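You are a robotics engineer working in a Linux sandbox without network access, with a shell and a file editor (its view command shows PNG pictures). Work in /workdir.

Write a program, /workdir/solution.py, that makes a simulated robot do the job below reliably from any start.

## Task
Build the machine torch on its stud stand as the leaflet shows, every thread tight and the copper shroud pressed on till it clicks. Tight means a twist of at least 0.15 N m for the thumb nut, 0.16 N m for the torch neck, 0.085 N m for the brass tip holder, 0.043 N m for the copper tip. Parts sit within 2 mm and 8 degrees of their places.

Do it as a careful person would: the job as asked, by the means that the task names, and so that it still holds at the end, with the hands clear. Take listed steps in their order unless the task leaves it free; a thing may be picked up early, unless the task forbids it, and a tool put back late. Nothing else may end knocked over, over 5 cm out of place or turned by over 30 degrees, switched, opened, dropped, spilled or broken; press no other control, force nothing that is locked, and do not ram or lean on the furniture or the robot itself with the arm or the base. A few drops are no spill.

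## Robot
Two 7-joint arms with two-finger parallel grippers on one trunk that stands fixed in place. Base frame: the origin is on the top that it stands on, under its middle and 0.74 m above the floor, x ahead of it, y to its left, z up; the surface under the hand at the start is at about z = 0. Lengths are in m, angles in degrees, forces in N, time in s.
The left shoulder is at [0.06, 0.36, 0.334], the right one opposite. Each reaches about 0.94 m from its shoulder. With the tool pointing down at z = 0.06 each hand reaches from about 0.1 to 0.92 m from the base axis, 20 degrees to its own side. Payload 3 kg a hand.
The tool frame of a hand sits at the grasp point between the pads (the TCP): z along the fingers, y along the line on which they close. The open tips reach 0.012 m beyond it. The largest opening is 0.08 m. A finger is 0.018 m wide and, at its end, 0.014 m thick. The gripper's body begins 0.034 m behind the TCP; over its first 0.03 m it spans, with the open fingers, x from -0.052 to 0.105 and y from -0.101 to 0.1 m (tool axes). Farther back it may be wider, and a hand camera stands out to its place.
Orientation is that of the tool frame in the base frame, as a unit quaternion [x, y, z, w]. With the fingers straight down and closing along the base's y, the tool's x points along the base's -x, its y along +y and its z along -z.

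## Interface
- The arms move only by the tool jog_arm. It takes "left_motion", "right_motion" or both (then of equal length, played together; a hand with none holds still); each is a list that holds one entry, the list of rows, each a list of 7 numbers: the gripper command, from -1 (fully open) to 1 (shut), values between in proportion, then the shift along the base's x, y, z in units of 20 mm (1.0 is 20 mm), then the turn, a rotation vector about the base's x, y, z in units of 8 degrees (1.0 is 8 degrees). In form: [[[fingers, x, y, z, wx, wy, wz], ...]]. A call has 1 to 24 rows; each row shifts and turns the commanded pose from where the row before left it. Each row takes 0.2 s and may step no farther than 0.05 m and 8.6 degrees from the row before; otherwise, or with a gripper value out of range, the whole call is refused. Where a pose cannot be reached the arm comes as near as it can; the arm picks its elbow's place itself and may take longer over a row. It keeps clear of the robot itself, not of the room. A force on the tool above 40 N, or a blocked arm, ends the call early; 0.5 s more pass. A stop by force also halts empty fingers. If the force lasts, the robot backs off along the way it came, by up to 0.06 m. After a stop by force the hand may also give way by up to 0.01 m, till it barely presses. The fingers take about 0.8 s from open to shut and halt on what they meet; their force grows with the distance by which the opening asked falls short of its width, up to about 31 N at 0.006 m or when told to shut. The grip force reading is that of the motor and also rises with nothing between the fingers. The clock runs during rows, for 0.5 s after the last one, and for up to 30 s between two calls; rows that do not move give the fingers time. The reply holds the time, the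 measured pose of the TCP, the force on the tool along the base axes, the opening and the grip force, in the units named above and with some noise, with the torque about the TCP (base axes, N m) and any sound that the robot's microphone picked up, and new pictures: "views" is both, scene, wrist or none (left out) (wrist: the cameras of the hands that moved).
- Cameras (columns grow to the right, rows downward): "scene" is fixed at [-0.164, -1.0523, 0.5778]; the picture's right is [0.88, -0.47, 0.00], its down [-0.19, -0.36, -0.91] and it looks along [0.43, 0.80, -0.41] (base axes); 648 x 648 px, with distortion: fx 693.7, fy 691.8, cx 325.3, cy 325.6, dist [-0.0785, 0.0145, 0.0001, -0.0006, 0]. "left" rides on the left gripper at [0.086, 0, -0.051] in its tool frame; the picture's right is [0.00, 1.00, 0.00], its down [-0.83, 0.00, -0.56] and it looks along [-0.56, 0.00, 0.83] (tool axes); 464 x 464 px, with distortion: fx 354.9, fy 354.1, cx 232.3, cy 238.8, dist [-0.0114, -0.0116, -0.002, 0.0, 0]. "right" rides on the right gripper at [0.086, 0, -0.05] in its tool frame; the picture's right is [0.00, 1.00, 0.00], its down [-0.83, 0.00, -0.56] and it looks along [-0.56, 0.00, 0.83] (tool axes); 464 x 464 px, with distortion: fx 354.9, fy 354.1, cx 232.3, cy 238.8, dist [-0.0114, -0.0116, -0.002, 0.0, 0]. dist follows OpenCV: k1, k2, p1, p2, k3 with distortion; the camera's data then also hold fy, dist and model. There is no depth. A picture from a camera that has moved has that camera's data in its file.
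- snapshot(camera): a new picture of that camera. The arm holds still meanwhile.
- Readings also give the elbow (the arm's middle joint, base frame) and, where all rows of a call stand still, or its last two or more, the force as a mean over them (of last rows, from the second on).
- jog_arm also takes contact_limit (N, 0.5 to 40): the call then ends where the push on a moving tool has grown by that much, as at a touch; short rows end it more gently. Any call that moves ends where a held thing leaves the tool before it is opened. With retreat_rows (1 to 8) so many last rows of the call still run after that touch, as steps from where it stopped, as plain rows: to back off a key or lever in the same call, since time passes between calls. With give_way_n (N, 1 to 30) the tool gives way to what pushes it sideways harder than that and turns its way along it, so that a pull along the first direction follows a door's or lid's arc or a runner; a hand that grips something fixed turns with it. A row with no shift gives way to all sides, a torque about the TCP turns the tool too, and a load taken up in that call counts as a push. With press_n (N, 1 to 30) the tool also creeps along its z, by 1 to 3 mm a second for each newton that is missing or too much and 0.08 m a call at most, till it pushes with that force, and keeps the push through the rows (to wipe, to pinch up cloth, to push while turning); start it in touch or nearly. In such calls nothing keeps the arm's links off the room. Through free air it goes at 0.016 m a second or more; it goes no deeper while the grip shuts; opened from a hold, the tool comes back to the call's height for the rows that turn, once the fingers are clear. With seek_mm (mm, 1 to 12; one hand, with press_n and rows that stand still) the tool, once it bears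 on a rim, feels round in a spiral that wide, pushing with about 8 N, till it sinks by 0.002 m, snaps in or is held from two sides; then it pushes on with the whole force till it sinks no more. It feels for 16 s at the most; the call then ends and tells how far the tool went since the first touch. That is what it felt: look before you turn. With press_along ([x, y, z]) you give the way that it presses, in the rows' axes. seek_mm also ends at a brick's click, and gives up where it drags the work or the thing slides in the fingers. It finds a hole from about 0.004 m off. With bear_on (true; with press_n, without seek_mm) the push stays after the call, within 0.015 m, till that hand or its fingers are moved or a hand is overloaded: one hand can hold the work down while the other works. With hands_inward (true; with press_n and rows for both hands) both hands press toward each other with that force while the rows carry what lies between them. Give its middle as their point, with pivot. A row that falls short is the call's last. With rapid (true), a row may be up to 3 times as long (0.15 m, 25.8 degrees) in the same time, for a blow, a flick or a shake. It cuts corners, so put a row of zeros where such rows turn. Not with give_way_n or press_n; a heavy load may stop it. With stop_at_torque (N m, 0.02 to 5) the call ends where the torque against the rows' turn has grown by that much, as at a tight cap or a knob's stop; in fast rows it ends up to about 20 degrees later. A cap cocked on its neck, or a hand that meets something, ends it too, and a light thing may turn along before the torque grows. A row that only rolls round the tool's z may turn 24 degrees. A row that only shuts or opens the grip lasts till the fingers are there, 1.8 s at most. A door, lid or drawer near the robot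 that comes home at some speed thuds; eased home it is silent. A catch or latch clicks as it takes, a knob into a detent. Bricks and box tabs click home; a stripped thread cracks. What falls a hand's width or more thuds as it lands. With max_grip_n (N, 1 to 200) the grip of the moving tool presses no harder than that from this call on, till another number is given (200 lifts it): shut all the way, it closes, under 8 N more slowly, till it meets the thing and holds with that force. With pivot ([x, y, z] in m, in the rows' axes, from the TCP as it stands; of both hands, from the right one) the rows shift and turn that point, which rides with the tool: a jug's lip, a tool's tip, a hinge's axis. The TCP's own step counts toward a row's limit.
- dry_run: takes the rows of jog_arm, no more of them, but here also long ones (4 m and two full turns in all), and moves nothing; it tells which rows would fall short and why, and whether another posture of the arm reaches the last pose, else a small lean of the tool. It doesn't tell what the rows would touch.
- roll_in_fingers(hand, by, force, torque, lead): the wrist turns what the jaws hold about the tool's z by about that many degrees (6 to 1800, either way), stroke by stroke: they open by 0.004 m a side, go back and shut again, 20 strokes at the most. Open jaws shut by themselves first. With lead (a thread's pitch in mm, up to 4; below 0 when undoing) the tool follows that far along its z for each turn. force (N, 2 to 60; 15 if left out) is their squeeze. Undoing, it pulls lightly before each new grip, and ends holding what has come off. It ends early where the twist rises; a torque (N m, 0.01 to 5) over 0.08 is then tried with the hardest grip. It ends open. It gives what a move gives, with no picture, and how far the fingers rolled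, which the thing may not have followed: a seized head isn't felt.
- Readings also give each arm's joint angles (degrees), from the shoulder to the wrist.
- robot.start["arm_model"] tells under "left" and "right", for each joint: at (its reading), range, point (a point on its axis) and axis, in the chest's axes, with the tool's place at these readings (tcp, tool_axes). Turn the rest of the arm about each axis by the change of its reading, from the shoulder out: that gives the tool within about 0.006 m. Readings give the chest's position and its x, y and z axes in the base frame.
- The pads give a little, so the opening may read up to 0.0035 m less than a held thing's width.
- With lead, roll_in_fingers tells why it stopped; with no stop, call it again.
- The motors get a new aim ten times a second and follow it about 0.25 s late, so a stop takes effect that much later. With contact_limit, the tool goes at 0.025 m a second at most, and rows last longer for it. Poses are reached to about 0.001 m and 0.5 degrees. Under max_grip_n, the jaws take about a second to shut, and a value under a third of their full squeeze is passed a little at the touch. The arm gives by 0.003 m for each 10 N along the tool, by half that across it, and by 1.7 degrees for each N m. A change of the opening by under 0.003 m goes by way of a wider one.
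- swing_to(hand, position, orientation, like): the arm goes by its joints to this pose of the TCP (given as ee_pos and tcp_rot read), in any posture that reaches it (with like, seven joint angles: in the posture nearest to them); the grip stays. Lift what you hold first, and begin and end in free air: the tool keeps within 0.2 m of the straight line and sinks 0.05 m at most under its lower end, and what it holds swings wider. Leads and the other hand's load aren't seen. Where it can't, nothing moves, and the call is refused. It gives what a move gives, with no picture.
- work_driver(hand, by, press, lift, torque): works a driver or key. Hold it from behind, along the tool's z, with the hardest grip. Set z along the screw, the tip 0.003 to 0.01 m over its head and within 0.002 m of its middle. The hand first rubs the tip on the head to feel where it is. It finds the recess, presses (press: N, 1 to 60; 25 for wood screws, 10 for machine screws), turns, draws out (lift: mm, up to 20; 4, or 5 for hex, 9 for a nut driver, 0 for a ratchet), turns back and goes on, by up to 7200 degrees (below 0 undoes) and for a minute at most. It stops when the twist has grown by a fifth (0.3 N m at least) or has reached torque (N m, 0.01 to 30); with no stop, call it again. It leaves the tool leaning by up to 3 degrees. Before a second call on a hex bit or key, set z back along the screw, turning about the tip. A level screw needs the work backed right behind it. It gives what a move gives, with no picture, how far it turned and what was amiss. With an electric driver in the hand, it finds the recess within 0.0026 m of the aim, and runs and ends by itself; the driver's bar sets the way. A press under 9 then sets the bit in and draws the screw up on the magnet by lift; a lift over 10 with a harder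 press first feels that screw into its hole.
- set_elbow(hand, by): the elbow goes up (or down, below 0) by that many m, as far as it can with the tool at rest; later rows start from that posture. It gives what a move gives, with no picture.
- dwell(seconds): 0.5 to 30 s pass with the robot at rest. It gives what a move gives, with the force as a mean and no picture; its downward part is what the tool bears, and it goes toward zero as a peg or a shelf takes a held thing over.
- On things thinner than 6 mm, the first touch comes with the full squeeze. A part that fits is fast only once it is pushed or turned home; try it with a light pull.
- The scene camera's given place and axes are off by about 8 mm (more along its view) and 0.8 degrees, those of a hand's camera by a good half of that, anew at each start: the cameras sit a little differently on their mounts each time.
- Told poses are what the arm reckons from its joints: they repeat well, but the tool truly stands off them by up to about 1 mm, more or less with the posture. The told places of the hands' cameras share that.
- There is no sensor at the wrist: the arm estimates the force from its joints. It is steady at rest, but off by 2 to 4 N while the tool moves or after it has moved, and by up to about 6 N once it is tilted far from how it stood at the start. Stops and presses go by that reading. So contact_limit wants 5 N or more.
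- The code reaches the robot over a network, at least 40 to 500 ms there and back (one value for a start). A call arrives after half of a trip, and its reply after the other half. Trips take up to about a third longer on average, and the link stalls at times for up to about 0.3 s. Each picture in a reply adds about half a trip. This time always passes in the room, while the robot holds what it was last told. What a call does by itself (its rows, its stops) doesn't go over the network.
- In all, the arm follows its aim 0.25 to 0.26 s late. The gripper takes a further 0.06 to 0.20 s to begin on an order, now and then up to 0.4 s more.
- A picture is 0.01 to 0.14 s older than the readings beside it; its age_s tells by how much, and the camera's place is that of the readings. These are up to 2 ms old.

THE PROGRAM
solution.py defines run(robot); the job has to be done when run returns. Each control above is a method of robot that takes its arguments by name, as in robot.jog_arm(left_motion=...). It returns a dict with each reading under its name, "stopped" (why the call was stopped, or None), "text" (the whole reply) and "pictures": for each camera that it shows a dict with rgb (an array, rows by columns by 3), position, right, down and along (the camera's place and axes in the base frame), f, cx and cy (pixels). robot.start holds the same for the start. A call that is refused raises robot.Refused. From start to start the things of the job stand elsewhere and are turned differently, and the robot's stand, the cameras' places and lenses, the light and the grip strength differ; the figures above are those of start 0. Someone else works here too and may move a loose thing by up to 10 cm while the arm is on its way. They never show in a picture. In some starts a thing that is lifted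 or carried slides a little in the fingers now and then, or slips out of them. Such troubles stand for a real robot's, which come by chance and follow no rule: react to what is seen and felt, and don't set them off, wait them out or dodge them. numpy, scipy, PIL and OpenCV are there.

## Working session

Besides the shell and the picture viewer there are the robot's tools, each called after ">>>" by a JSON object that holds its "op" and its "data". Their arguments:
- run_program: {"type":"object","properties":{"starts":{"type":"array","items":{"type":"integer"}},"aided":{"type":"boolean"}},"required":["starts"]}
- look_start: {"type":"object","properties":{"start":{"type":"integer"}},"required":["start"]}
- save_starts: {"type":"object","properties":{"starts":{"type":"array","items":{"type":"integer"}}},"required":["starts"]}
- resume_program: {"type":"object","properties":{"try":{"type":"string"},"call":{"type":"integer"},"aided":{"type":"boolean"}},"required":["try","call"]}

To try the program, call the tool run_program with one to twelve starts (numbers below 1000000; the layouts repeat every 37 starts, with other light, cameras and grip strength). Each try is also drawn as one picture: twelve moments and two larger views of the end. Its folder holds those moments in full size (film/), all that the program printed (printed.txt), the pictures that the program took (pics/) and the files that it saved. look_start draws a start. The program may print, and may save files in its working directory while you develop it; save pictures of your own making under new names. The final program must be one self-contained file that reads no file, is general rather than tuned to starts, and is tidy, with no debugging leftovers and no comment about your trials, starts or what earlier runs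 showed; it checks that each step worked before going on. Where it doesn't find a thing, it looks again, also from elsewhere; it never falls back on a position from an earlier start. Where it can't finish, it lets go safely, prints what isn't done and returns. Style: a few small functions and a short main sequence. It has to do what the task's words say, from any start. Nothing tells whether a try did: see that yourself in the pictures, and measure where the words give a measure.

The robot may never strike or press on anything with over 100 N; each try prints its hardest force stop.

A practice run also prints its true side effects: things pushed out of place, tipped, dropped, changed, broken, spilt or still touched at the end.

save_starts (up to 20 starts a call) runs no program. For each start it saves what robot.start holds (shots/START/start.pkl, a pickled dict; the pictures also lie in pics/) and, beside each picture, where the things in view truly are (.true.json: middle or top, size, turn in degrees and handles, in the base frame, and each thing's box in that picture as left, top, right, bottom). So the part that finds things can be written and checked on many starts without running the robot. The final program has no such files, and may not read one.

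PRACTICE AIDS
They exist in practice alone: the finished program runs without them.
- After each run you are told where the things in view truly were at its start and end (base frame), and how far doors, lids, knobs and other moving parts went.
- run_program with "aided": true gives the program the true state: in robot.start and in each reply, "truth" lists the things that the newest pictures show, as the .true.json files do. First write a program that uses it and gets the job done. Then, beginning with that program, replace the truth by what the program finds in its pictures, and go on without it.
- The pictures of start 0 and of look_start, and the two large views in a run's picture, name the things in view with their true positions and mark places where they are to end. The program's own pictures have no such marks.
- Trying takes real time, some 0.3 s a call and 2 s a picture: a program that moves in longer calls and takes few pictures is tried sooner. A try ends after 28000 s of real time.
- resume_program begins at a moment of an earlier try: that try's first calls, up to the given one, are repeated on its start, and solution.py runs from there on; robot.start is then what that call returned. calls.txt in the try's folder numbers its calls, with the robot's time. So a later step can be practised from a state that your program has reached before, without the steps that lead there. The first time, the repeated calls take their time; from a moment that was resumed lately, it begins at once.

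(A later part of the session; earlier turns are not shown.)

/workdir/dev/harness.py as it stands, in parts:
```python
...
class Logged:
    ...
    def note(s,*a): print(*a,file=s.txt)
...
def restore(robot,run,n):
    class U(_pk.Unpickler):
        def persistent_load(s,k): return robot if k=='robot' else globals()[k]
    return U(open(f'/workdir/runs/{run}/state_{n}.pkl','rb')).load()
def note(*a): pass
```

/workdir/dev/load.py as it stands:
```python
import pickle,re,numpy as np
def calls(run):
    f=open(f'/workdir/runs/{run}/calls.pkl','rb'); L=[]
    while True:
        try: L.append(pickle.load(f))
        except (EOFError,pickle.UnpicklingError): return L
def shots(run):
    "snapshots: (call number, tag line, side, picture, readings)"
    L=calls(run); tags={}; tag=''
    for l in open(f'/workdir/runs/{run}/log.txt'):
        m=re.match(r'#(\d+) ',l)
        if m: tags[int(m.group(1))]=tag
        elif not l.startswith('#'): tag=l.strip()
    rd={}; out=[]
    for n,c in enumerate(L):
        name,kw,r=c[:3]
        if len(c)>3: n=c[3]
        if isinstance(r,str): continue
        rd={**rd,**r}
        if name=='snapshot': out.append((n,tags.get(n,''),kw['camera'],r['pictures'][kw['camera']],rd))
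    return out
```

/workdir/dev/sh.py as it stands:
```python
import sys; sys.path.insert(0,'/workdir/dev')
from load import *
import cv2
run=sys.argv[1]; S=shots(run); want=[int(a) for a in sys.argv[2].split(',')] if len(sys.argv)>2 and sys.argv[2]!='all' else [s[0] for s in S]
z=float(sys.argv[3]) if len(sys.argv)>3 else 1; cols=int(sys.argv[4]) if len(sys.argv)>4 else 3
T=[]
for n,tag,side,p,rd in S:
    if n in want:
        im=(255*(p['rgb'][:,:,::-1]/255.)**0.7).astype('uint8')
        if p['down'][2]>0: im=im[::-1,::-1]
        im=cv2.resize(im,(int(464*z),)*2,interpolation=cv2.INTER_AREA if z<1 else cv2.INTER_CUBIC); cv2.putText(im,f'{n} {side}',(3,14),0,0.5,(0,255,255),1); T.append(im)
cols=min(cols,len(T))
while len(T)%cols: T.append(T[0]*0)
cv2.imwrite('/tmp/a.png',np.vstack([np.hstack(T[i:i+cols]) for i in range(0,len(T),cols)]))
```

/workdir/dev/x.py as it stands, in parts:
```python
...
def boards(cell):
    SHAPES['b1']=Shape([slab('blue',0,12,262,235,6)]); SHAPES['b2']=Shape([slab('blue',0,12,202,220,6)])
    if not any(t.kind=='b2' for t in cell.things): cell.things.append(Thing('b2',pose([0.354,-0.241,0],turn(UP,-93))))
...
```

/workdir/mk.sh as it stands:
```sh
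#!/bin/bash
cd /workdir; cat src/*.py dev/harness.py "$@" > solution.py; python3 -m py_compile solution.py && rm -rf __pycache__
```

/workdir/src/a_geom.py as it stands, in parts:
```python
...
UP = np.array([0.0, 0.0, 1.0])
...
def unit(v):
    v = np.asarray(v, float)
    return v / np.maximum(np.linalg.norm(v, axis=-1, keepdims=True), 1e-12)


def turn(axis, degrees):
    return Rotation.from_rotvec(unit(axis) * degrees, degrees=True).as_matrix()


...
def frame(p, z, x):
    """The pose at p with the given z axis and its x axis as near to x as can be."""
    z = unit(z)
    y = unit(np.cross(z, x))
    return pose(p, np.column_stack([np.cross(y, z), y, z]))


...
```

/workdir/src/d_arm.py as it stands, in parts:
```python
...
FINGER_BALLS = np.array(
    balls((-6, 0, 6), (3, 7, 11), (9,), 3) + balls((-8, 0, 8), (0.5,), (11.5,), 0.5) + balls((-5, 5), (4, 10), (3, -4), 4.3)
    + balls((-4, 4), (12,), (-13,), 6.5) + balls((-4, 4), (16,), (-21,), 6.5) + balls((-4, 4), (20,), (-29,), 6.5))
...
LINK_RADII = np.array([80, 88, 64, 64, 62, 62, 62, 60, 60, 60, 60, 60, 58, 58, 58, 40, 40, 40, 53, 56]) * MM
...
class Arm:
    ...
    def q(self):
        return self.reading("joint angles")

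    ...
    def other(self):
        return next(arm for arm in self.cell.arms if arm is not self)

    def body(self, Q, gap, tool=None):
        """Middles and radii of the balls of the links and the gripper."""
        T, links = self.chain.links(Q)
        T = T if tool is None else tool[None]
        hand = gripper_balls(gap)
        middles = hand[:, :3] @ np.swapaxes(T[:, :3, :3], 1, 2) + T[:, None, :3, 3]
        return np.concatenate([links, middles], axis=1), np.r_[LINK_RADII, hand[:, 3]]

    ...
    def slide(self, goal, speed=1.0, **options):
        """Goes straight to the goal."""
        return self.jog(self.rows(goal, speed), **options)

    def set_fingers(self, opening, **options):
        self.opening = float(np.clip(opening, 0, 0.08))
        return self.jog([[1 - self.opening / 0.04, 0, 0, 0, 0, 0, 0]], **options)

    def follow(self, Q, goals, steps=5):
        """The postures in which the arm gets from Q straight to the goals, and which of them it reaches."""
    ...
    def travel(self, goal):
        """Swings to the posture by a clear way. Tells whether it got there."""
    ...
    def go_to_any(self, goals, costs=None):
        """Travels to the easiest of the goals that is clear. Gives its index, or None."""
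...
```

>>> {"op": "run_program", "data": {"starts": [0,1,8,10,27,31,34,35], "aided": true}}

```text
start 0: the program ran to its end; ended at 139 s after 90 calls; force stops 0; side effects: none; picture: runs/020_start0/film.png
truly, at the start (base frame, m): insulating plate middle [0.251, 0.047, 0.023], turned -93.0 degrees; die spring middle [0.322, -0.132, 0.02], turned -14.0 degrees; die spring middle [0.383, 0.202, 0.024], turned 79.0 degrees; die spring middle [0.311, 0.112, 0.024], turned -133.0 degrees; neck plate middle [0.379, -0.196, 0.023], turned 5.0 degrees; insulator ring middle [0.376, -0.459, 0.017], turned 168.0 degrees; gas diffuser middle [0.375, -0.409, 0.022], turned 121.0 degrees; thumb nut middle [0.247, -0.368, 0.02], turned 139.0 degrees; thumb nut middle [0.167, -0.348, 0.008], turned -74.0 degrees; torch neck middle [0.317, -0.339, 0.055], turned -141.0 degrees; brass tip holder middle [0.297, -0.474, 0.024], turned 15.0 degrees; copper tip middle [0.207, -0.424, 0.015], turned -42.0 degrees; copper shroud middle [0.234, -0.253, 0.029], turned 169.0 degrees; leaflet middle [0.595, -0.105, 0.133], turned -85.0 degrees; blue plate board middle [0.336, 0.097, 0.013], turned -93.0 degrees
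truly, at the end (base frame, m): insulating plate middle [0.251, 0.047, 0.023], turned -93.0 degrees; spring housing middle [0.167, -0.118, 0.008], turned 91.0 degrees; die spring middle [0.241, 0.251, 0.006], turned -4.0 degrees; die spring middle [0.322, -0.132, 0.02], turned -14.0 degrees; die spring middle [0.311, 0.112, 0.024], turned -133.0 degrees; neck plate middle [0.379, -0.196, 0.023], turned 5.0 degrees; insulator ring middle [0.376, -0.459, 0.017], turned 168.0 degrees; gas diffuser middle [0.375, -0.409, 0.022], turned 121.0 degrees; thumb nut middle [0.247, -0.368, 0.02], turned 139.0 degrees; thumb nut middle [0.167, -0.348, 0.008], turned -74.0 degrees; torch neck middle [0.317, -0.339, 0.055], turned -141.0 degrees; brass tip holder middle [0.297, -0.474, 0.024], turned 15.0 degrees; copper tip middle [0.207, -0.424, 0.015], turned -42.0 degrees; copper shroud middle [0.234, -0.253, 0.029], turned 169.0 degrees; blue plate board middle [0.336, 0.097, 0.013], turned -93.0 degrees; leaflet middle [0.595, -0.105, 0.133], turned -85.0 degrees

start 1: the program ran to its end; ended at 157 s after 94 calls; force stops 0; side effects: none; picture: runs/020_start1/film.png
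truly, at the start (base frame, m): insulating plate middle [0.26, 0.315, 0.023], turned -90.0 degrees; spring housing middle [0.405, 0.216, 0.017], turned 95.0 degrees; die spring middle [0.178, 0.385, 0.012], turned -13.0 degrees; die spring middle [0.29, 0.448, 0.024], turned 131.0 degrees; die spring middle [0.24, 0.225, 0.012], turned -36.0 degrees; die spring middle [0.234, 0.403, 0.024], turned -129.0 degrees; neck plate middle [0.307, 0.556, 0.019], turned -162.0 degrees; insulator ring middle [0.14, 0.155, 0.005], turned 168.0 degrees; gas diffuser middle [0.119, -0.104, 0.01], turned 84.0 degrees; thumb nut middle [0.444, -0.216, 0.008], turned -176.0 degrees; thumb nut middle [0.191, -0.173, 0.02], turned 116.0 degrees; torch neck middle [0.334, -0.039, 0.043], turned 6.0 degrees; brass tip holder middle [0.257, -0.173, 0.024], turned -139.0 degrees; copper tip middle [0.365, -0.133, 0.005], turned -102.0 degrees; copper shroud middle [0.098, -0.221, 0.029], turned 8.0 degrees; leaflet middle [0.605, 0.034, 0.133], turned -97.0 degrees
truly, at the end (base frame, m): insulating plate middle [0.26, 0.315, 0.023], turned -90.0 degrees; spring housing middle [0.405, 0.216, 0.017], turned 95.0 degrees; die spring middle [0.29, 0.448, 0.024], turned 131.0 degrees; die spring middle [0.24, 0.225, 0.012], turned -36.0 degrees; die spring middle [0.234, 0.403, 0.024], turned -129.0 degrees; neck plate middle [0.307, 0.556, 0.019], turned -162.0 degrees; insulator ring middle [0.14, 0.155, 0.005], turned 168.0 degrees; gas diffuser middle [0.119, -0.104, 0.01], turned 84.0 degrees; thumb nut middle [0.444, -0.216, 0.008], turned -176.0 degrees; thumb nut middle [0.191, -0.173, 0.02], turned 116.0 degrees; torch neck middle [0.334, -0.039, 0.043], turned 6.0 degrees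; brass tip holder middle [0.257, -0.173, 0.024], turned -139.0 degrees; copper tip middle [0.365, -0.133, 0.005], turned -102.0 degrees; copper shroud middle [0.098, -0.221, 0.029], turned 8.0 degrees; blue neck board middle [0.238, -0.141, 0.011], turned -99.0 degrees; leaflet middle [0.605, 0.034, 0.133], turned -97.0 degrees

start 8: the program ran to its end; ended at 146 s after 91 calls; force stops 0; side effects: none; picture: runs/020_start8/film.png
truly, at the start (base frame, m): insulating plate middle [0.26, 0.115, 0.023], turned -90.0 degrees; spring housing middle [0.358, -0.064, 0.012], turned 84.0 degrees; die spring middle [0.21, 0.063, 0.012], turned -167.0 degrees; die spring middle [0.181, 0.212, 0.012], turned -131.0 degrees; die spring middle [0.382, 0.316, 0.012], turned 13.0 degrees; die spring middle [0.498, 0.195, 0.012], turned -102.0 degrees; neck plate middle [0.238, 0.317, 0.019], turned 16.0 degrees; insulator ring middle [0.225, -0.021, 0.005], turned 86.0 degrees; gas diffuser middle [0.298, -0.42, 0.01], turned 10.0 degrees; thumb nut middle [0.38, -0.23, 0.02], turned 35.0 degrees; thumb nut middle [0.302, -0.184, 0.011], turned 177.0 degrees; torch neck middle [0.377, -0.45, 0.043], turned -85.0 degrees; brass tip holder middle [0.176, -0.248, 0.012], turned -102.0 degrees; copper tip middle [0.242, -0.151, 0.015], turned 63.0 degrees; copper shroud middle [0.427, -0.227, 0.041], turned 78.0 degrees; leaflet middle [0.613, -0.15, 0.133], turned -91.0 degrees
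truly, at the end (base frame, m): insulating plate middle [0.26, 0.115, 0.023], turned -90.0 degrees; spring housing middle [0.358, -0.064, 0.012], turned 84.0 degrees; die spring middle [0.21, 0.063, 0.012], turned -167.0 degrees; die spring middle [0.181, 0.212, 0.012], turned -131.0 degrees; die spring middle [0.382, 0.316, 0.012], turned 13.0 degrees; die spring middle [0.498, 0.195, 0.012], turned -102.0 degrees; neck plate middle [0.238, 0.317, 0.019], turned 16.0 degrees; insulator ring middle [0.225, -0.021, 0.005], turned 86.0 degrees; gas diffuser middle [0.298, -0.42, 0.01], turned 10.0 degrees; thumb nut middle [0.38, -0.23, 0.02], turned 35.0 degrees; thumb nut middle [0.302, -0.184, 0.011], turned 177.0 degrees; torch neck middle [0.377, -0.45, 0.043], turned -85.0 degrees; brass tip holder middle [0.176, -0.248, 0.012], turned -102.0 degrees; copper tip middle [0.242, -0.151, 0.015], turned 63.0 degrees; copper shroud middle [0.427, -0.227, 0.041], turned 78.0 degrees; blue neck board middle [0.32, -0.3, 0.011], turned -92.0 degrees

start 10: the program ran to its end; ended at 154 s after 94 calls; force stops 0; side effects: none; picture: runs/020_start10/film.png
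truly, at the start (base frame, m): insulating plate middle [0.233, 0.12, 0.023], turned -86.0 degrees; spring housing middle [0.191, 0.257, 0.02], turned -75.0 degrees; die spring middle [0.503, 0.182, 0.012], turned -38.0 degrees; die spring middle [0.313, 0.354, 0.012], turned -154.0 degrees; die spring middle [0.305, 0.287, 0.024], turned -22.0 degrees; die spring middle [0.388, 0.248, 0.024], turned 157.0 degrees; neck plate middle [0.39, -0.102, 0.019], turned -105.0 degrees; insulator ring middle [0.369, 0.0, 0.005], turned -144.0 degrees; gas diffuser middle [0.303, -0.152, 0.018], turned 94.0 degrees; thumb nut middle [0.471, -0.352, 0.008], turned -35.0 degrees; thumb nut middle [0.183, -0.082, 0.008], turned 62.0 degrees; torch neck middle [0.316, -0.455, 0.014], turned -178.0 degrees; brass tip holder middle [0.276, -0.46, 0.012], turned 152.0 degrees; copper tip middle [0.18, -0.36, 0.015], turned -118.0 degrees; copper shroud middle [0.192, -0.311, 0.029], turned 115.0 degrees; leaflet middle [0.626, -0.152, 0.133], turned -87.0 degrees
truly, at the end (base frame, m): insulating plate middle [0.233, 0.12, 0.023], turned -86.0 degrees; spring housing middle [0.191, 0.257, 0.02], turned -75.0 degrees; die spring middle [0.503, 0.182, 0.012], turned -38.0 degrees; die spring middle [0.305, 0.287, 0.024], turned -22.0 degrees; die spring middle [0.388, 0.248, 0.024], turned 157.0 degrees; neck plate middle [0.39, -0.102, 0.019], turned -105.0 degrees; insulator ring middle [0.369, 0.0, 0.005], turned -144.0 degrees; gas diffuser middle [0.303, -0.152, 0.018], turned 94.0 degrees; thumb nut middle [0.471, -0.352, 0.008], turned -35.0 degrees; thumb nut middle [0.183, -0.082, 0.008], turned 62.0 degrees; torch neck middle [0.316, -0.455, 0.014], turned -178.0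 degrees; brass tip holder middle [0.276, -0.46, 0.012], turned 152.0 degrees; copper shroud middle [0.192, -0.311, 0.029], turned 115.0 degrees; blue neck board middle [0.321, -0.293, 0.011], turned -91.0 degrees; blue plate board middle [0.311, 0.18, 0.013], turned -86.0 degrees; leaflet middle [0.626, -0.152, 0.133], turned -87.0 degrees

start 27: the program ran to its end; ended at 164 s after 93 calls; force stops 0; side effects: none; picture: runs/020_start27/film.png
truly, at the start (base frame, m): insulating plate middle [0.21, 0.165, 0.023], turned -90.0 degrees; spring housing middle [0.308, 0.312, 0.026], turned 98.0 degrees; die spring middle [0.194, 0.4, 0.012], turned -113.0 degrees; die spring middle [0.453, 0.226, 0.012], turned -13.0 degrees; die spring middle [0.149, 0.278, 0.012], turned -179.0 degrees; die spring middle [0.143, 0.175, 0.012], turned 160.0 degrees; neck plate middle [0.3, 0.019, 0.02], turned 101.0 degrees; insulator ring middle [0.354, -0.084, 0.005], turned -65.0 degrees; gas diffuser middle [0.186, -0.024, 0.01], turned 105.0 degrees; thumb nut middle [0.351, -0.296, 0.02], turned 133.0 degrees; thumb nut middle [0.233, -0.172, 0.008], turned -157.0 degrees; torch neck middle [0.23, -0.229, 0.055], turned 137.0 degrees; brass tip holder middle [0.268, -0.211, 0.024], turned -69.0 degrees; copper tip middle [0.232, 0.054, 0.023], turned 112.0 degrees; copper shroud middle [0.141, -0.195, 0.029], turned -157.0 degrees; leaflet middle [0.559, -0.028, 0.133], turned -94.0 degrees
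truly, at the end (base frame, m): insulating plate middle [0.21, 0.165, 0.023], turned -90.0 degrees; spring housing middle [0.308, 0.312, 0.026], turned 98.0 degrees; die spring middle [0.194, 0.4, 0.012], turned -113.0 degrees; die spring middle [0.453, 0.226, 0.012], turned -13.0 degrees; die spring middle [0.149, 0.278, 0.012], turned -179.0 degrees; die spring middle [0.143, 0.175, 0.012], turned 160.0 degrees; neck plate middle [0.3, 0.019, 0.02], turned 101.0 degrees; insulator ring middle [0.354, -0.084, 0.005], turned -65.0 degrees; gas diffuser middle [0.186, -0.024, 0.01], turned 105.0 degrees; thumb nut middle [0.233, -0.172, 0.008], turned -157.0 degrees; torch neck middle [0.23, -0.229, 0.055], turned 137.0 degrees; brass tip holder middle [0.268, -0.211, 0.024], turned -69.0 degrees; copper tip middle [0.232, 0.054, 0.023], turned 112.0 degrees; copper shroud middle [0.141, -0.195, 0.029], turned -157.0 degrees; blue neck board middle [0.3, -0.276, 0.011], turned -82.0 degrees; leaflet middle [0.559, -0.028, 0.133], turned -94.0 degrees

start 31: the program ran to its end; ended at 160 s after 93 calls; force stops 0; side effects: none; picture: runs/020_start31/film.png
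truly, at the start (base frame, m): insulating plate middle [0.27, 0.205, 0.023], turned -87.0 degrees; spring housing middle [0.182, 0.015, 0.008], turned 77.0 degrees; die spring middle [0.401, 0.167, 0.024], turned -176.0 degrees; die spring middle [0.177, 0.24, 0.012], turned -130.0 degrees; die spring middle [0.475, 0.27, 0.012], turned -143.0 degrees; die spring middle [0.4, 0.027, 0.012], turned -85.0 degrees; neck plate middle [0.451, 0.011, 0.019], turned -86.0 degrees; insulator ring middle [0.261, -0.159, 0.017], turned -8.0 degrees; gas diffuser middle [0.308, 0.089, 0.018], turned 60.0 degrees; thumb nut middle [0.468, -0.224, 0.008], turned -58.0 degrees; thumb nut middle [0.448, -0.066, 0.008], turned -166.0 degrees; torch neck middle [0.182, -0.241, 0.014], turned -101.0 degrees; brass tip holder middle [0.401, 0.075, 0.012], turned 12.0 degrees; copper tip middle [0.346, -0.338, 0.015], turned -12.0 degrees; copper shroud middle [0.371, -0.077, 0.029], turned 94.0 degrees; leaflet middle [0.613, 0.069, 0.133], turned -89.0 degrees
truly, at the end (base frame, m): insulating plate middle [0.27, 0.205, 0.023], turned -87.0 degrees; spring housing middle [0.182, 0.015, 0.008], turned 77.0 degrees; die spring middle [0.401, 0.167, 0.024], turned -176.0 degrees; die spring middle [0.177, 0.24, 0.012], turned -130.0 degrees; die spring middle [0.475, 0.27, 0.012], turned -143.0 degrees; die spring middle [0.4, 0.027, 0.012], turned -85.0 degrees; neck plate middle [0.451, 0.011, 0.019], turned -86.0 degrees; insulator ring middle [0.261, -0.159, 0.017], turned -8.0 degrees; gas diffuser middle [0.308, 0.089, 0.018], turned 60.0 degrees; thumb nut middle [0.468, -0.224, 0.008], turned -58.0 degrees; thumb nut middle [0.448, -0.066, 0.008], turned -166.0 degrees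; torch neck middle [0.182, -0.241, 0.014], turned -101.0 degrees; brass tip holder middle [0.401, 0.075, 0.012], turned 12.0 degrees; copper tip middle [0.346, -0.338, 0.015], turned -12.0 degrees; copper shroud middle [0.371, -0.077, 0.029], turned 94.0 degrees; blue neck board middle [0.344, -0.19, 0.011], turned -94.0 degrees

start 34: the program ran to its end; ended at 140 s after 92 calls; force stops 0; side effects: none; picture: runs/020_start34/film.png
truly, at the start (base frame, m): insulating plate middle [0.263, 0.232, 0.023], turned -91.0 degrees; spring housing middle [0.168, 0.2, 0.008], turned 65.0 degrees; die spring middle [0.456, 0.2, 0.024], turned -77.0 degrees; die spring middle [0.449, 0.008, 0.012], turned 8.0 degrees; die spring middle [0.199, 0.111, 0.012], turned -74.0 degrees; die spring middle [0.335, 0.408, 0.024], turned -60.0 degrees; neck plate middle [0.489, 0.31, 0.026], turned 156.0 degrees; gas diffuser middle [0.192, -0.233, 0.01], turned -92.0 degrees; thumb nut middle [0.445, -0.074, 0.008], turned 130.0 degrees; thumb nut middle [0.408, -0.009, 0.01], turned 87.0 degrees; torch neck middle [0.392, -0.011, 0.027], turned 92.0 degrees; brass tip holder middle [0.255, 0.028, 0.02], turned -118.0 degrees; copper tip middle [0.271, -0.33, 0.015], turned 109.0 degrees; copper shroud middle [0.343, -0.065, 0.014], turned -21.0 degrees; leaflet middle [0.62, -0.045, 0.133], turned -102.0 degrees; blue plate board middle [0.346, 0.285, 0.013], turned -91.0 degrees
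truly, at the end (base frame, m): insulating plate middle [0.263, 0.232, 0.023], turned -91.0 degrees; spring housing middle [0.168, 0.2, 0.008], turned 65.0 degrees; die spring middle [0.199, 0.111, 0.012], turned -74.0 degrees; insulator ring middle [0.099, -0.147, 0.005], turned 107.0 degrees; gas diffuser middle [0.192, -0.233, 0.01], turned -92.0 degrees; torch neck middle [0.392, -0.011, 0.027], turned 92.0 degrees; brass tip holder middle [0.255, 0.028, 0.02], turned -118.0 degrees; copper shroud middle [0.343, -0.065, 0.014], turned -21.0 degrees; blue neck board middle [0.335, -0.199, 0.011], turned -90.0 degrees

start 35: the program ran to its end; ended at 142 s after 92 calls; force stops 0; side effects: none; picture: runs/020_start35/film.png
truly, at the start (base frame, m): insulating plate middle [0.259, 0.111, 0.023], turned -90.0 degrees; spring housing middle [0.503, 0.191, 0.015], turned -161.0 degrees; die spring middle [0.373, -0.106, 0.012], turned 29.0 degrees; die spring middle [0.246, 0.327, 0.012], turned -26.0 degrees; die spring middle [0.228, 0.195, 0.024], turned -81.0 degrees; neck plate middle [0.188, -0.031, 0.019], turned 50.0 degrees; insulator ring middle [0.155, -0.159, 0.005], turned 81.0 degrees; gas diffuser middle [0.354, -0.204, 0.01], turned -3.0 degrees; thumb nut middle [0.316, -0.21, 0.008], turned -144.0 degrees; thumb nut middle [0.367, -0.339, 0.02], turned 30.0 degrees; torch neck middle [0.262, -0.493, 0.014], turned -174.0 degrees; brass tip holder middle [0.35, -0.282, 0.024], turned 163.0 degrees; copper tip middle [0.352, -0.131, 0.005], turned -86.0 degrees; copper shroud middle [0.209, -0.412, 0.041], turned -3.0 degrees; leaflet middle [0.593, -0.11, 0.133], turned -91.0 degrees; blue plate board middle [0.342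, 0.165, 0.013], turned -90.0 degrees
truly, at the end (base frame, m): insulating plate middle [0.259, 0.111, 0.023], turned -90.0 degrees; spring housing middle [0.503, 0.191, 0.015], turned -161.0 degrees; die spring middle [0.373, -0.106, 0.012], turned 29.0 degrees; die spring middle [0.246, 0.327, 0.012], turned -26.0 degrees; die spring middle [0.228, 0.195, 0.024], turned -81.0 degrees; die spring middle [0.299, -0.013, 0.02], turned 131.0 degrees; neck plate middle [0.188, -0.031, 0.019], turned 50.0 degrees; insulator ring middle [0.155, -0.159, 0.005], turned 81.0 degrees; thumb nut middle [0.316, -0.21, 0.008], turned -144.0 degrees; copper tip middle [0.352, -0.131, 0.005], turned -86.0 degrees; blue neck board middle [0.307, -0.33, 0.011], turned -89.0 degrees; blue plate board middle [0.342, 0.165, 0.013], turned -90.0 degrees; leaflet middle [0.593, -0.11, 0.133], turned -91.0 degrees
```

```bash
cd /workdir; for r in runs/02[0-9]*; do echo $r $(grep -c snapshot $r/log.txt) $(grep -c REFUSED $r/log.txt) $(grep "t=[0-9]" $r/log.txt | tail -1 | cut -c1-30) $(stat -c %y $r/log.txt); done
```

```text
runs/020_start0 28 0 #90 t=None rt=270 snapshot {'c 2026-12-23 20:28:53.365826321 +0000
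runs/020_start1 28 0 #94 t=None rt=267 snapshot {'c 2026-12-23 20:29:24.889822442 +0000
runs/020_start10 28 0 #94 t=None rt=288 snapshot {'c 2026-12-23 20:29:04.979867608 +0000
runs/020_start27 28 0 #93 t=None rt=303 snapshot {'c 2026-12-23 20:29:26.348169795 +0000
runs/020_start31 28 0 #93 t=None rt=271 snapshot {'c 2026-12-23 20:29:40.926874616 +0000
runs/020_start34 28 0 #92 t=None rt=267 snapshot {'c 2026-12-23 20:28:44.437783553 +0000
runs/020_start35 28 0 #92 t=None rt=260 snapshot {'c 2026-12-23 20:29:17.702778030 +0000
runs/020_start8 28 0 #91 t=None rt=258 snapshot {'c 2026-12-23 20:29:18.274111976 +0000
```

```bash
cd /workdir; python3 - <<'EOF'
import sys; sys.path.insert(0,'dev')
from load import *
import glob
for r in sorted(glob.glob('runs/020*')):
    S=shots(r[5:]); print(r,[s[0] for s in S if s[1]=='SURVEY'])
EOF
python3 dev/sh.py 020_start34 $(python3 -c "
import sys; sys.path.insert(0,'dev')
from load import *
print(','.join(str(s[0]) for s in shots('020_start34') if s[1]=='SURVEY'))") 0.85 4
```

```text
runs/020_start0 [53, 55, 57, 59, 62, 65, 68, 75, 77, 79, 81, 84, 87, 90]
runs/020_start1 [57, 59, 61, 63, 66, 69, 72, 79, 81, 83, 85, 88, 91, 94]
runs/020_start10 [57, 59, 61, 63, 66, 69, 72, 79, 81, 83, 85, 88, 91, 94]
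runs/020_start27 [56, 58, 60, 62, 65, 68, 71, 78, 80, 82, 84, 87, 90, 93]
runs/020_start31 [56, 58, 60, 62, 65, 68, 71, 78, 80, 82, 84, 87, 90, 93]
runs/020_start34 [55, 57, 59, 61, 64, 67, 70, 77, 79, 81, 83, 86, 89, 92]
runs/020_start35 [55, 57, 59, 61, 64, 67, 70, 77, 79, 81, 83, 86, 89, 92]
runs/020_start8 [54, 56, 58, 60, 63, 66, 69, 76, 78, 80, 82, 85, 88, 91]
```

View /tmp/a.png

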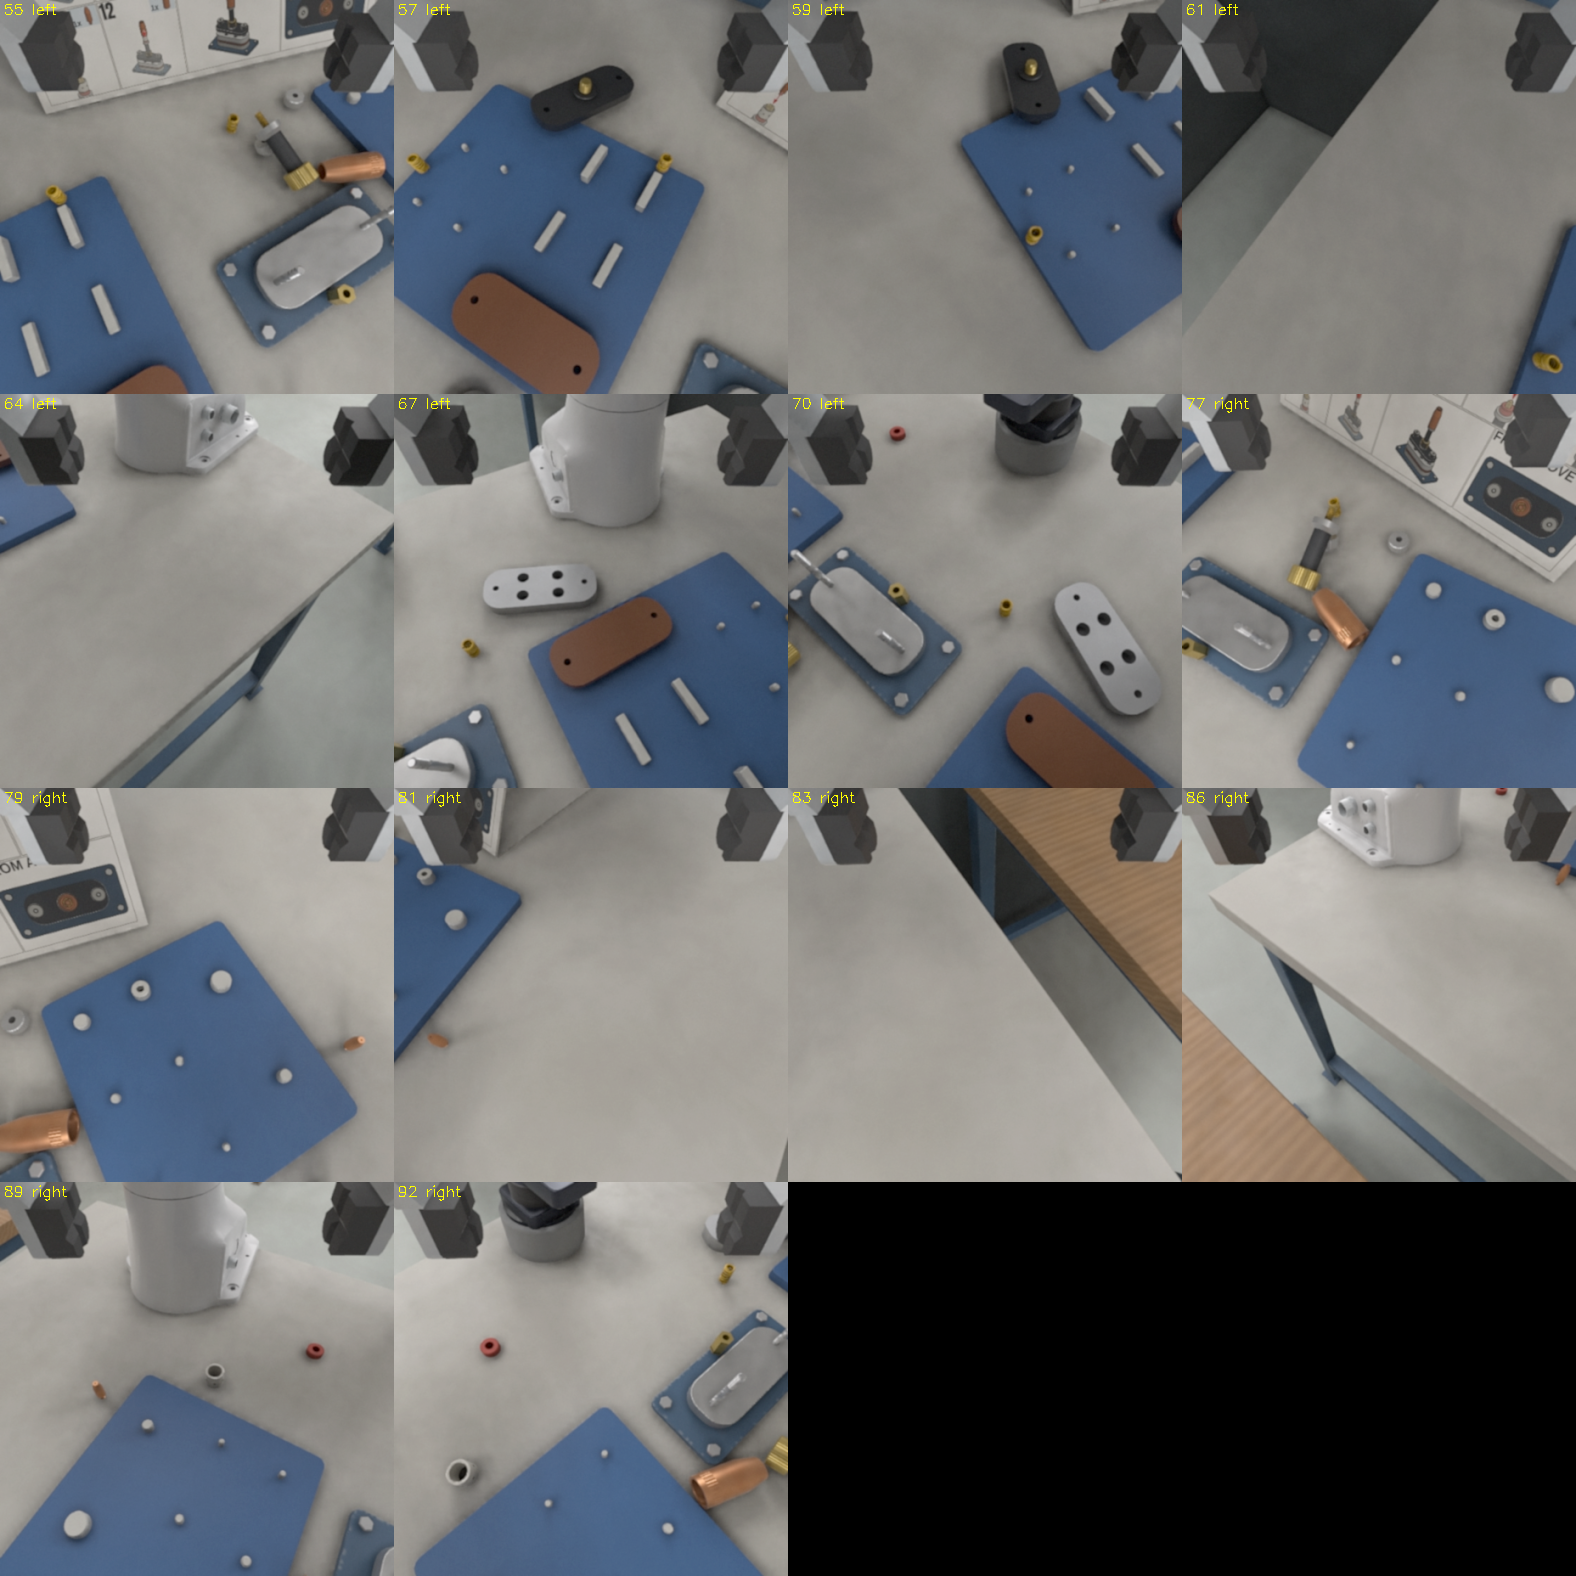

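```bash
cd /workdir; cat > dev/e8.py <<'EOF'
def probe(cell,arm,goal,n=24,label=''):
    T=arm.T; shift=goal[:3,3]-T[:3,3]
    rows=[[1-arm.opening/0.04,*(shift/n/0.02).tolist(),0,0,0]]*n
    r=cell.robot.dry_run(**{arm.side+'_motion':[rows]})
    trail,good=arm.follow(arm.q[None],goal[None],n)
    P,rr=arm.body(trail[0],arm.opening); Po,ro=arm.other.body(arm.other.q,arm.other.opening)
    D=np.linalg.norm(P[:,7:,None]-Po[0][None,None],axis=-1)-rr[7:,None]-ro
    nf=len(LINK_RADII)+2*len(FINGER_BALLS)
    note('PROBE',label,r['text'][:420].replace('\n',' | '))
    note('  gaps',[(k+1,round(D[k].min()*1000),tuple(int(v) for v in np.add(np.unravel_index(D[k].argmin(),D[k].shape),(7,0)))) for k in range(1,n,2)],'fingers',len(LINK_RADII),nf)
def run(robot):
    robot=Logged(robot,671); cell,ex=restore(robot,'019_start24',671); L,R=cell.arms; boards(cell)
    L.set_fingers(0.03); R.set_fingers(0.03)
    for q1 in (-160,-90):
        note(R.travel(np.array([q1,10,0,110,0,60,-45.])), R.T[:3,3])
        for z,tilt,x in ((0.03,0,[1,0,0]),(0.03,20,[1,0,0]),(0.03,-30,[-1,0,0]),(0.03,0,[0,1,0])):
            zz=turn([0,1,0],abs(tilt))@-UP
            T=frame([0.30,-0.36,0.09],zz,x)
            if L.go_to_any([T]) is None: note('no go',z,tilt,x); continue
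            T=L.T
            # dry rows: first leave the board, then toward the base
            L.slide(frame([0.235,-0.36,0.06],zz,x)) if q1<-100 else None
            probe(cell,L,frame([0.115,-0.36,z],zz,x),label=(q1,z,tilt,x,L.T[:3,3]))
            L.slide(T)
    M=np.array([0.36,0.0,0.40]); L.set_fingers(0.012); R.set_fingers(0.02)
    for k,(zl,xl,zr,xr) in enumerate((([0,-0.7,-0.7],[0,0.7,-0.7],[0,0.7,-0.7],[0,-0.7,-0.7]),([0,-0.7,-0.7],[0,0.7,-0.7],[0,0.7,-0.7],[-1,0,0]),([0,-0.87,-0.5],[0,0.7,-0.7],[0,0.87,-0.5],[-1,0,0]))):
        zl,zr=unit(zl),unit(zr)
        TL=frame(M-0.09*zl,zl,xl); TR=frame(M-0.09*zr,zr,xr)
        note('CASE',k,L.go_to_any([TL]),R.go_to_any([TR]))
        L.slide(frame(M-0.007*zl,zl,xl))
        probe(cell,R,frame(M+0.006*zr,zr,xr),label=k); L.slide(TL)
EOF
./mk.sh dev/x.py dev/e8.py
```

```text
(no output)
```

>>> {"op": "resume_program", "data": {"try": "019_start24", "call": 671}}

```text
start 24: the program ran to its end; ended at 1246 s after 56 calls; force stops 0; side effects: none; picture: runs/021_start24/film.png
truly, at the start (base frame, m): insulating plate middle [0.26, 0.215, 0.023], turned -90.0 degrees; spring housing middle [0.17, 0.107, 0.008], turned 95.0 degrees; die spring middle [0.367, 0.13, 0.012], turned 51.0 degrees; die spring middle [0.485, 0.312, 0.012], turned -151.0 degrees; die spring middle [0.365, 0.439, 0.012], turned 25.0 degrees; die spring middle [0.249, 0.441, 0.012], turned 112.0 degrees; neck plate middle [0.335, 0.269, 0.031], turned -84.0 degrees; insulator ring middle [0.186, 0.001, 0.005], turned 175.0 degrees; gas diffuser middle [0.369, -0.297, 0.022], turned 152.0 degrees; thumb nut middle [0.352, -0.052, 0.008], turned -20.0 degrees; thumb nut middle [0.43, -0.044, 0.008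], turned 2.0 degrees; torch neck middle [0.191, -0.06, 0.043], turned -162.0 degrees; brass tip holder middle [0.413, -0.263, 0.024], turned -171.0 degrees; copper tip middle [0.189, -0.147, 0.015], turned -98.0 degrees; copper shroud middle [0.189, -0.24, 0.029], turned -60.0 degrees; leaflet middle [0.635, 0.037, 0.133], turned -94.0 degrees
truly, at the end (base frame, m): insulating plate middle [0.29, 0.019, 0.026], turned -90.0 degrees; spring housing middle [0.29, 0.021, 0.038], turned -90.0 degrees; neck plate middle [0.29, 0.019, 0.065], turned -91.0 degrees; thumb nut middle [0.352, -0.052, 0.008], turned -20.0 degrees; thumb nut middle [0.29, -0.028, 0.076], turned -7.0 degrees; torch neck middle [0.29, 0.019, 0.115], turned 107.0 degrees; copper tip middle [0.29, 0.019, 0.181], turned -31.0 degrees; copper shroud middle [0.29, 0.019, 0.169], turned 126.0 degrees
```

```bash
cd /workdir; r=$(ls runs | tail -1); grep -v "^#[0-9]" runs/$r/log.txt | cut -c1-620
```

```text
True [-0.5013 -0.565   0.3031]
PROBE (-160, 0.03, 0, [1, 0, 0], array([ 0.2342, -0.3598,  0.0598])) left hand would fall short: row 5, 6, 7, 8, 9, 10, 11, 12, 13, 14, 15, 16, 17, 18, 19, 20, 21, 22, 23, 24 (row 5: the arm would meet the robot's body; short by 0.005 m and 0.0 degrees; no clear posture reaches the last pose from here)
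  gaps [(2, 41, (116, 0)), (4, 31, (116, 0)), (6, 20, (116, 0)), (8, 10, (116, 0)), (10, 0, (116, 0)), (12, -10, (116, 0)), (14, -20, (116, 0)), (16, -29, (116, 0)), (18, -39, (116, 0)), (20, -48, (116, 0)), (22, -57, (116, 0)), (24, -65, (116, 0))] fingers 20 72
PROBE (-160, 0.03, 20, [1, 0, 0], array([ 0.2357, -0.3605,  0.0605])) left hand would fall short: row 9, 10, 11, 12, 13, 14, 15, 16, 17, 18, 19, 20, 21, 22, 23, 24 (row 9: the arm would meet the other arm; short by 0.005 m and 0.0 degrees; no clear posture reaches the last pose from here)
  gaps [(2, 63, (116, 0)), (4, 53, (116, 0)), (6, 43, (116, 0)), (8, 33, (116, 0)), (10, 22, (116, 0)), (12, 12, (116, 0)), (14, 2, (116, 0)), (16, -8, (116, 0)), (18, -18, (116, 0)), (20, -27, (116, 0)), (22, -37, (116, 0)), (24, -46, (116, 0))] fingers 20 72
PROBE (-160, 0.03, -30, [-1, 0, 0], array([ 0.2357, -0.3601,  0.0601])) left hand would fall short: row 4, 5, 6, 7, 8, 9, 10, 11, 12, 13, 14, 15, 16, 17, 18, 19, 20, 21, 22, 23, 24 (row 4: the arm would meet the robot's body; short by 0.005 m and 0.0 degrees; no clear posture reaches the last pose from here)
  gaps [(2, 26, (120, 2)), (4, 16, (120, 2)), (6, 6, (120, 2)), (8, -4, (120, 2)), (10, -14, (120, 2)), (12, -24, (120, 2)), (14, -34, (120, 2)), (16, -44, (120, 2)), (18, -54, (120, 2)), (20, -62, (120, 2)), (22, -69, (120, 2)), (24, -72, (120, 2))] fingers 20 72
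PROBE (-160, 0.03, 0, [0, 1, 0], array([ 0.2649, -0.3605,  0.0738])) left hand would fall short: row 1, 2, 3, 4, 5, 6, 7, 8, 9, 10, 11, 12, 13, 14, 15, 16, 17, 18, 19, 20, 21, 22, 23, 24 (row 1: the arm would meet the robot's body; short by 0.006 m and 0.0 degrees; no clear posture reaches the last pose from here)
  gaps [(2, 26, (96, 2)), (4, 13, (97, 2)), (6, 0, (97, 2)), (8, -12, (97, 2)), (10, -25, (97, 2)), (12, -37, (97, 2)), (14, -48, (97, 2)), (16, -59, (97, 2)), (18, -66, (97, 2)), (20, -66, (97, 2)), (22, -62, (73, 0)), (24, -66, (74, 0))] fingers 20 72
#- swing_to right[-90, 10, 0, 110, 0, 60, -45] REFUSED it found no way there; nothing moved
False [-0.2819 -0.8512  0.3033]
PROBE (-90, 0.03, 0, [1, 0, 0], array([ 0.2995, -0.3599,  0.0903])) left hand would fall short: row 10, 11, 12, 13, 14, 15, 16, 17, 18, 19, 20, 21, 22, 23, 24 (row 10: the arm would meet the other arm; short by 0.007 m and 0.0 degrees; no clear posture reaches the last pose from here)
  gaps [(2, 61, (125, 6)), (4, 46, (125, 6)), (6, 32, (125, 6)), (8, 18, (125, 6)), (10, 5, (125, 6)), (12, -7, (125, 6)), (14, -18, (125, 6)), (16, -27, (125, 6)), (18, -34, (125, 6)), (20, -38, (125, 6)), (22, -52, (116, 0)), (24, -65, (116, 0))] fingers 20 72
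PROBE (-90, 0.03, 20, [1, 0, 0], array([ 0.2992, -0.3603,  0.0901])) left hand would fall short: row 14, 15, 16, 17, 18, 19, 20, 21, 22, 23, 24 (row 14: the arm would meet the robot's body; short by 0.004 m and 0.0 degrees; no clear posture reaches the last pose from here)
  gaps [(2, 123, (116, 2)), (4, 108, (116, 2)), (6, 93, (116, 2)), (8, 78, (116, 2)), (10, 63, (116, 0)), (12, 47, (116, 0)), (14, 31, (116, 0)), (16, 15, (116, 0)), (18, -1, (116, 0)), (20, -16, (116, 0)), (22, -31, (116, 0)), (24, -46, (116, 0))] fingers 20 72
PROBE (-90, 0.03, -30, [-1, 0, 0], array([ 0.3   , -0.3594,  0.0899])) left hand would fall short: row 12, 13, 14, 15, 16, 17, 18, 19, 20, 21, 22, 23, 24 (row 12: the arm would meet the robot's body; short by 0.008 m and 0.0 degrees; no clear posture reaches the last pose from here)
  gaps [(2, 87, (120, 3)), (4, 73, (120, 2)), (6, 57, (120, 2)), (8, 41, (120, 2)), (10, 25, (120, 2)), (12, 9, (120, 2)), (14, -7, (120, 2)), (16, -23, (120, 2)), (18, -39, (120, 2)), (20, -53, (120, 2)), (22, -66, (120, 2)), (24, -72, (120, 2))] fingers 20 72
PROBE (-90, 0.03, 0, [0, 1, 0], array([ 0.2997, -0.3599,  0.0903])) left hand would fall short: row 5, 6, 7, 8, 9, 10, 11, 12, 13, 14, 15, 16, 17, 18, 19, 20, 21, 22, 23, 24 (row 5: the arm would meet the robot's body; short by 0.007 m and 0.0 degrees; no clear posture reaches the last pose from here)
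  gaps [(2, 57, (96, 2)), (4, 41, (96, 2)), (6, 26, (96, 2)), (8, 11, (96, 2)), (10, -4, (97, 2)), (12, -20, (97, 2)), (14, -35, (97, 2)), (16, -50, (97, 2)), (18, -62, (97, 2)), (20, -68, (97, 2)), (22, -62, (97, 2)), (24, -66, (74, 0))] fingers 20 72
CASE 0 0 0
PROBE 0 every row is in reach
  gaps [(2, 39, (29, 114)), (4, 35, (29, 114)), (6, 32, (29, 114)), (8, 30, (46, 118)), (10, 28, (118, 114)), (12, 20, (118, 114)), (14, 12, (118, 114)), (16, 4, (47, 34)), (18, -3, (47, 34)), (20, -10, (118, 114)), (22, -15, (114, 118)), (24, -15, (114, 118))] fingers 20 72
CASE 1 0 0
PROBE 1 every row is in reach
  gaps [(2, 28, (25, 116)), (4, 22, (25, 116)), (6, 18, (25, 116)), (8, 15, (25, 116)), (10, 14, (25, 116)), (12, 13, (40, 116)), (14, 9, (42, 116)), (16, 5, (31, 59)), (18, -3, (31, 59)), (20, -10, (93, 114)), (22, -17, (93, 114)), (24, -21, (110, 117))] fingers 20 72
CASE 2 0 0
PROBE 2 every row is in reach
  gaps [(2, 61, (25, 116)), (4, 53, (57, 55)), (6, 46, (57, 55)), (8, 38, (57, 55)), (10, 30, (57, 55)), (12, 23, (57, 55)), (14, 16, (57, 55)), (16, 9, (29, 32)), (18, 2, (29, 32)), (20, -3, (29, 33)), (22, -3, (32, 33)), (24, -3, (33, 33))] fingers 20 72
```

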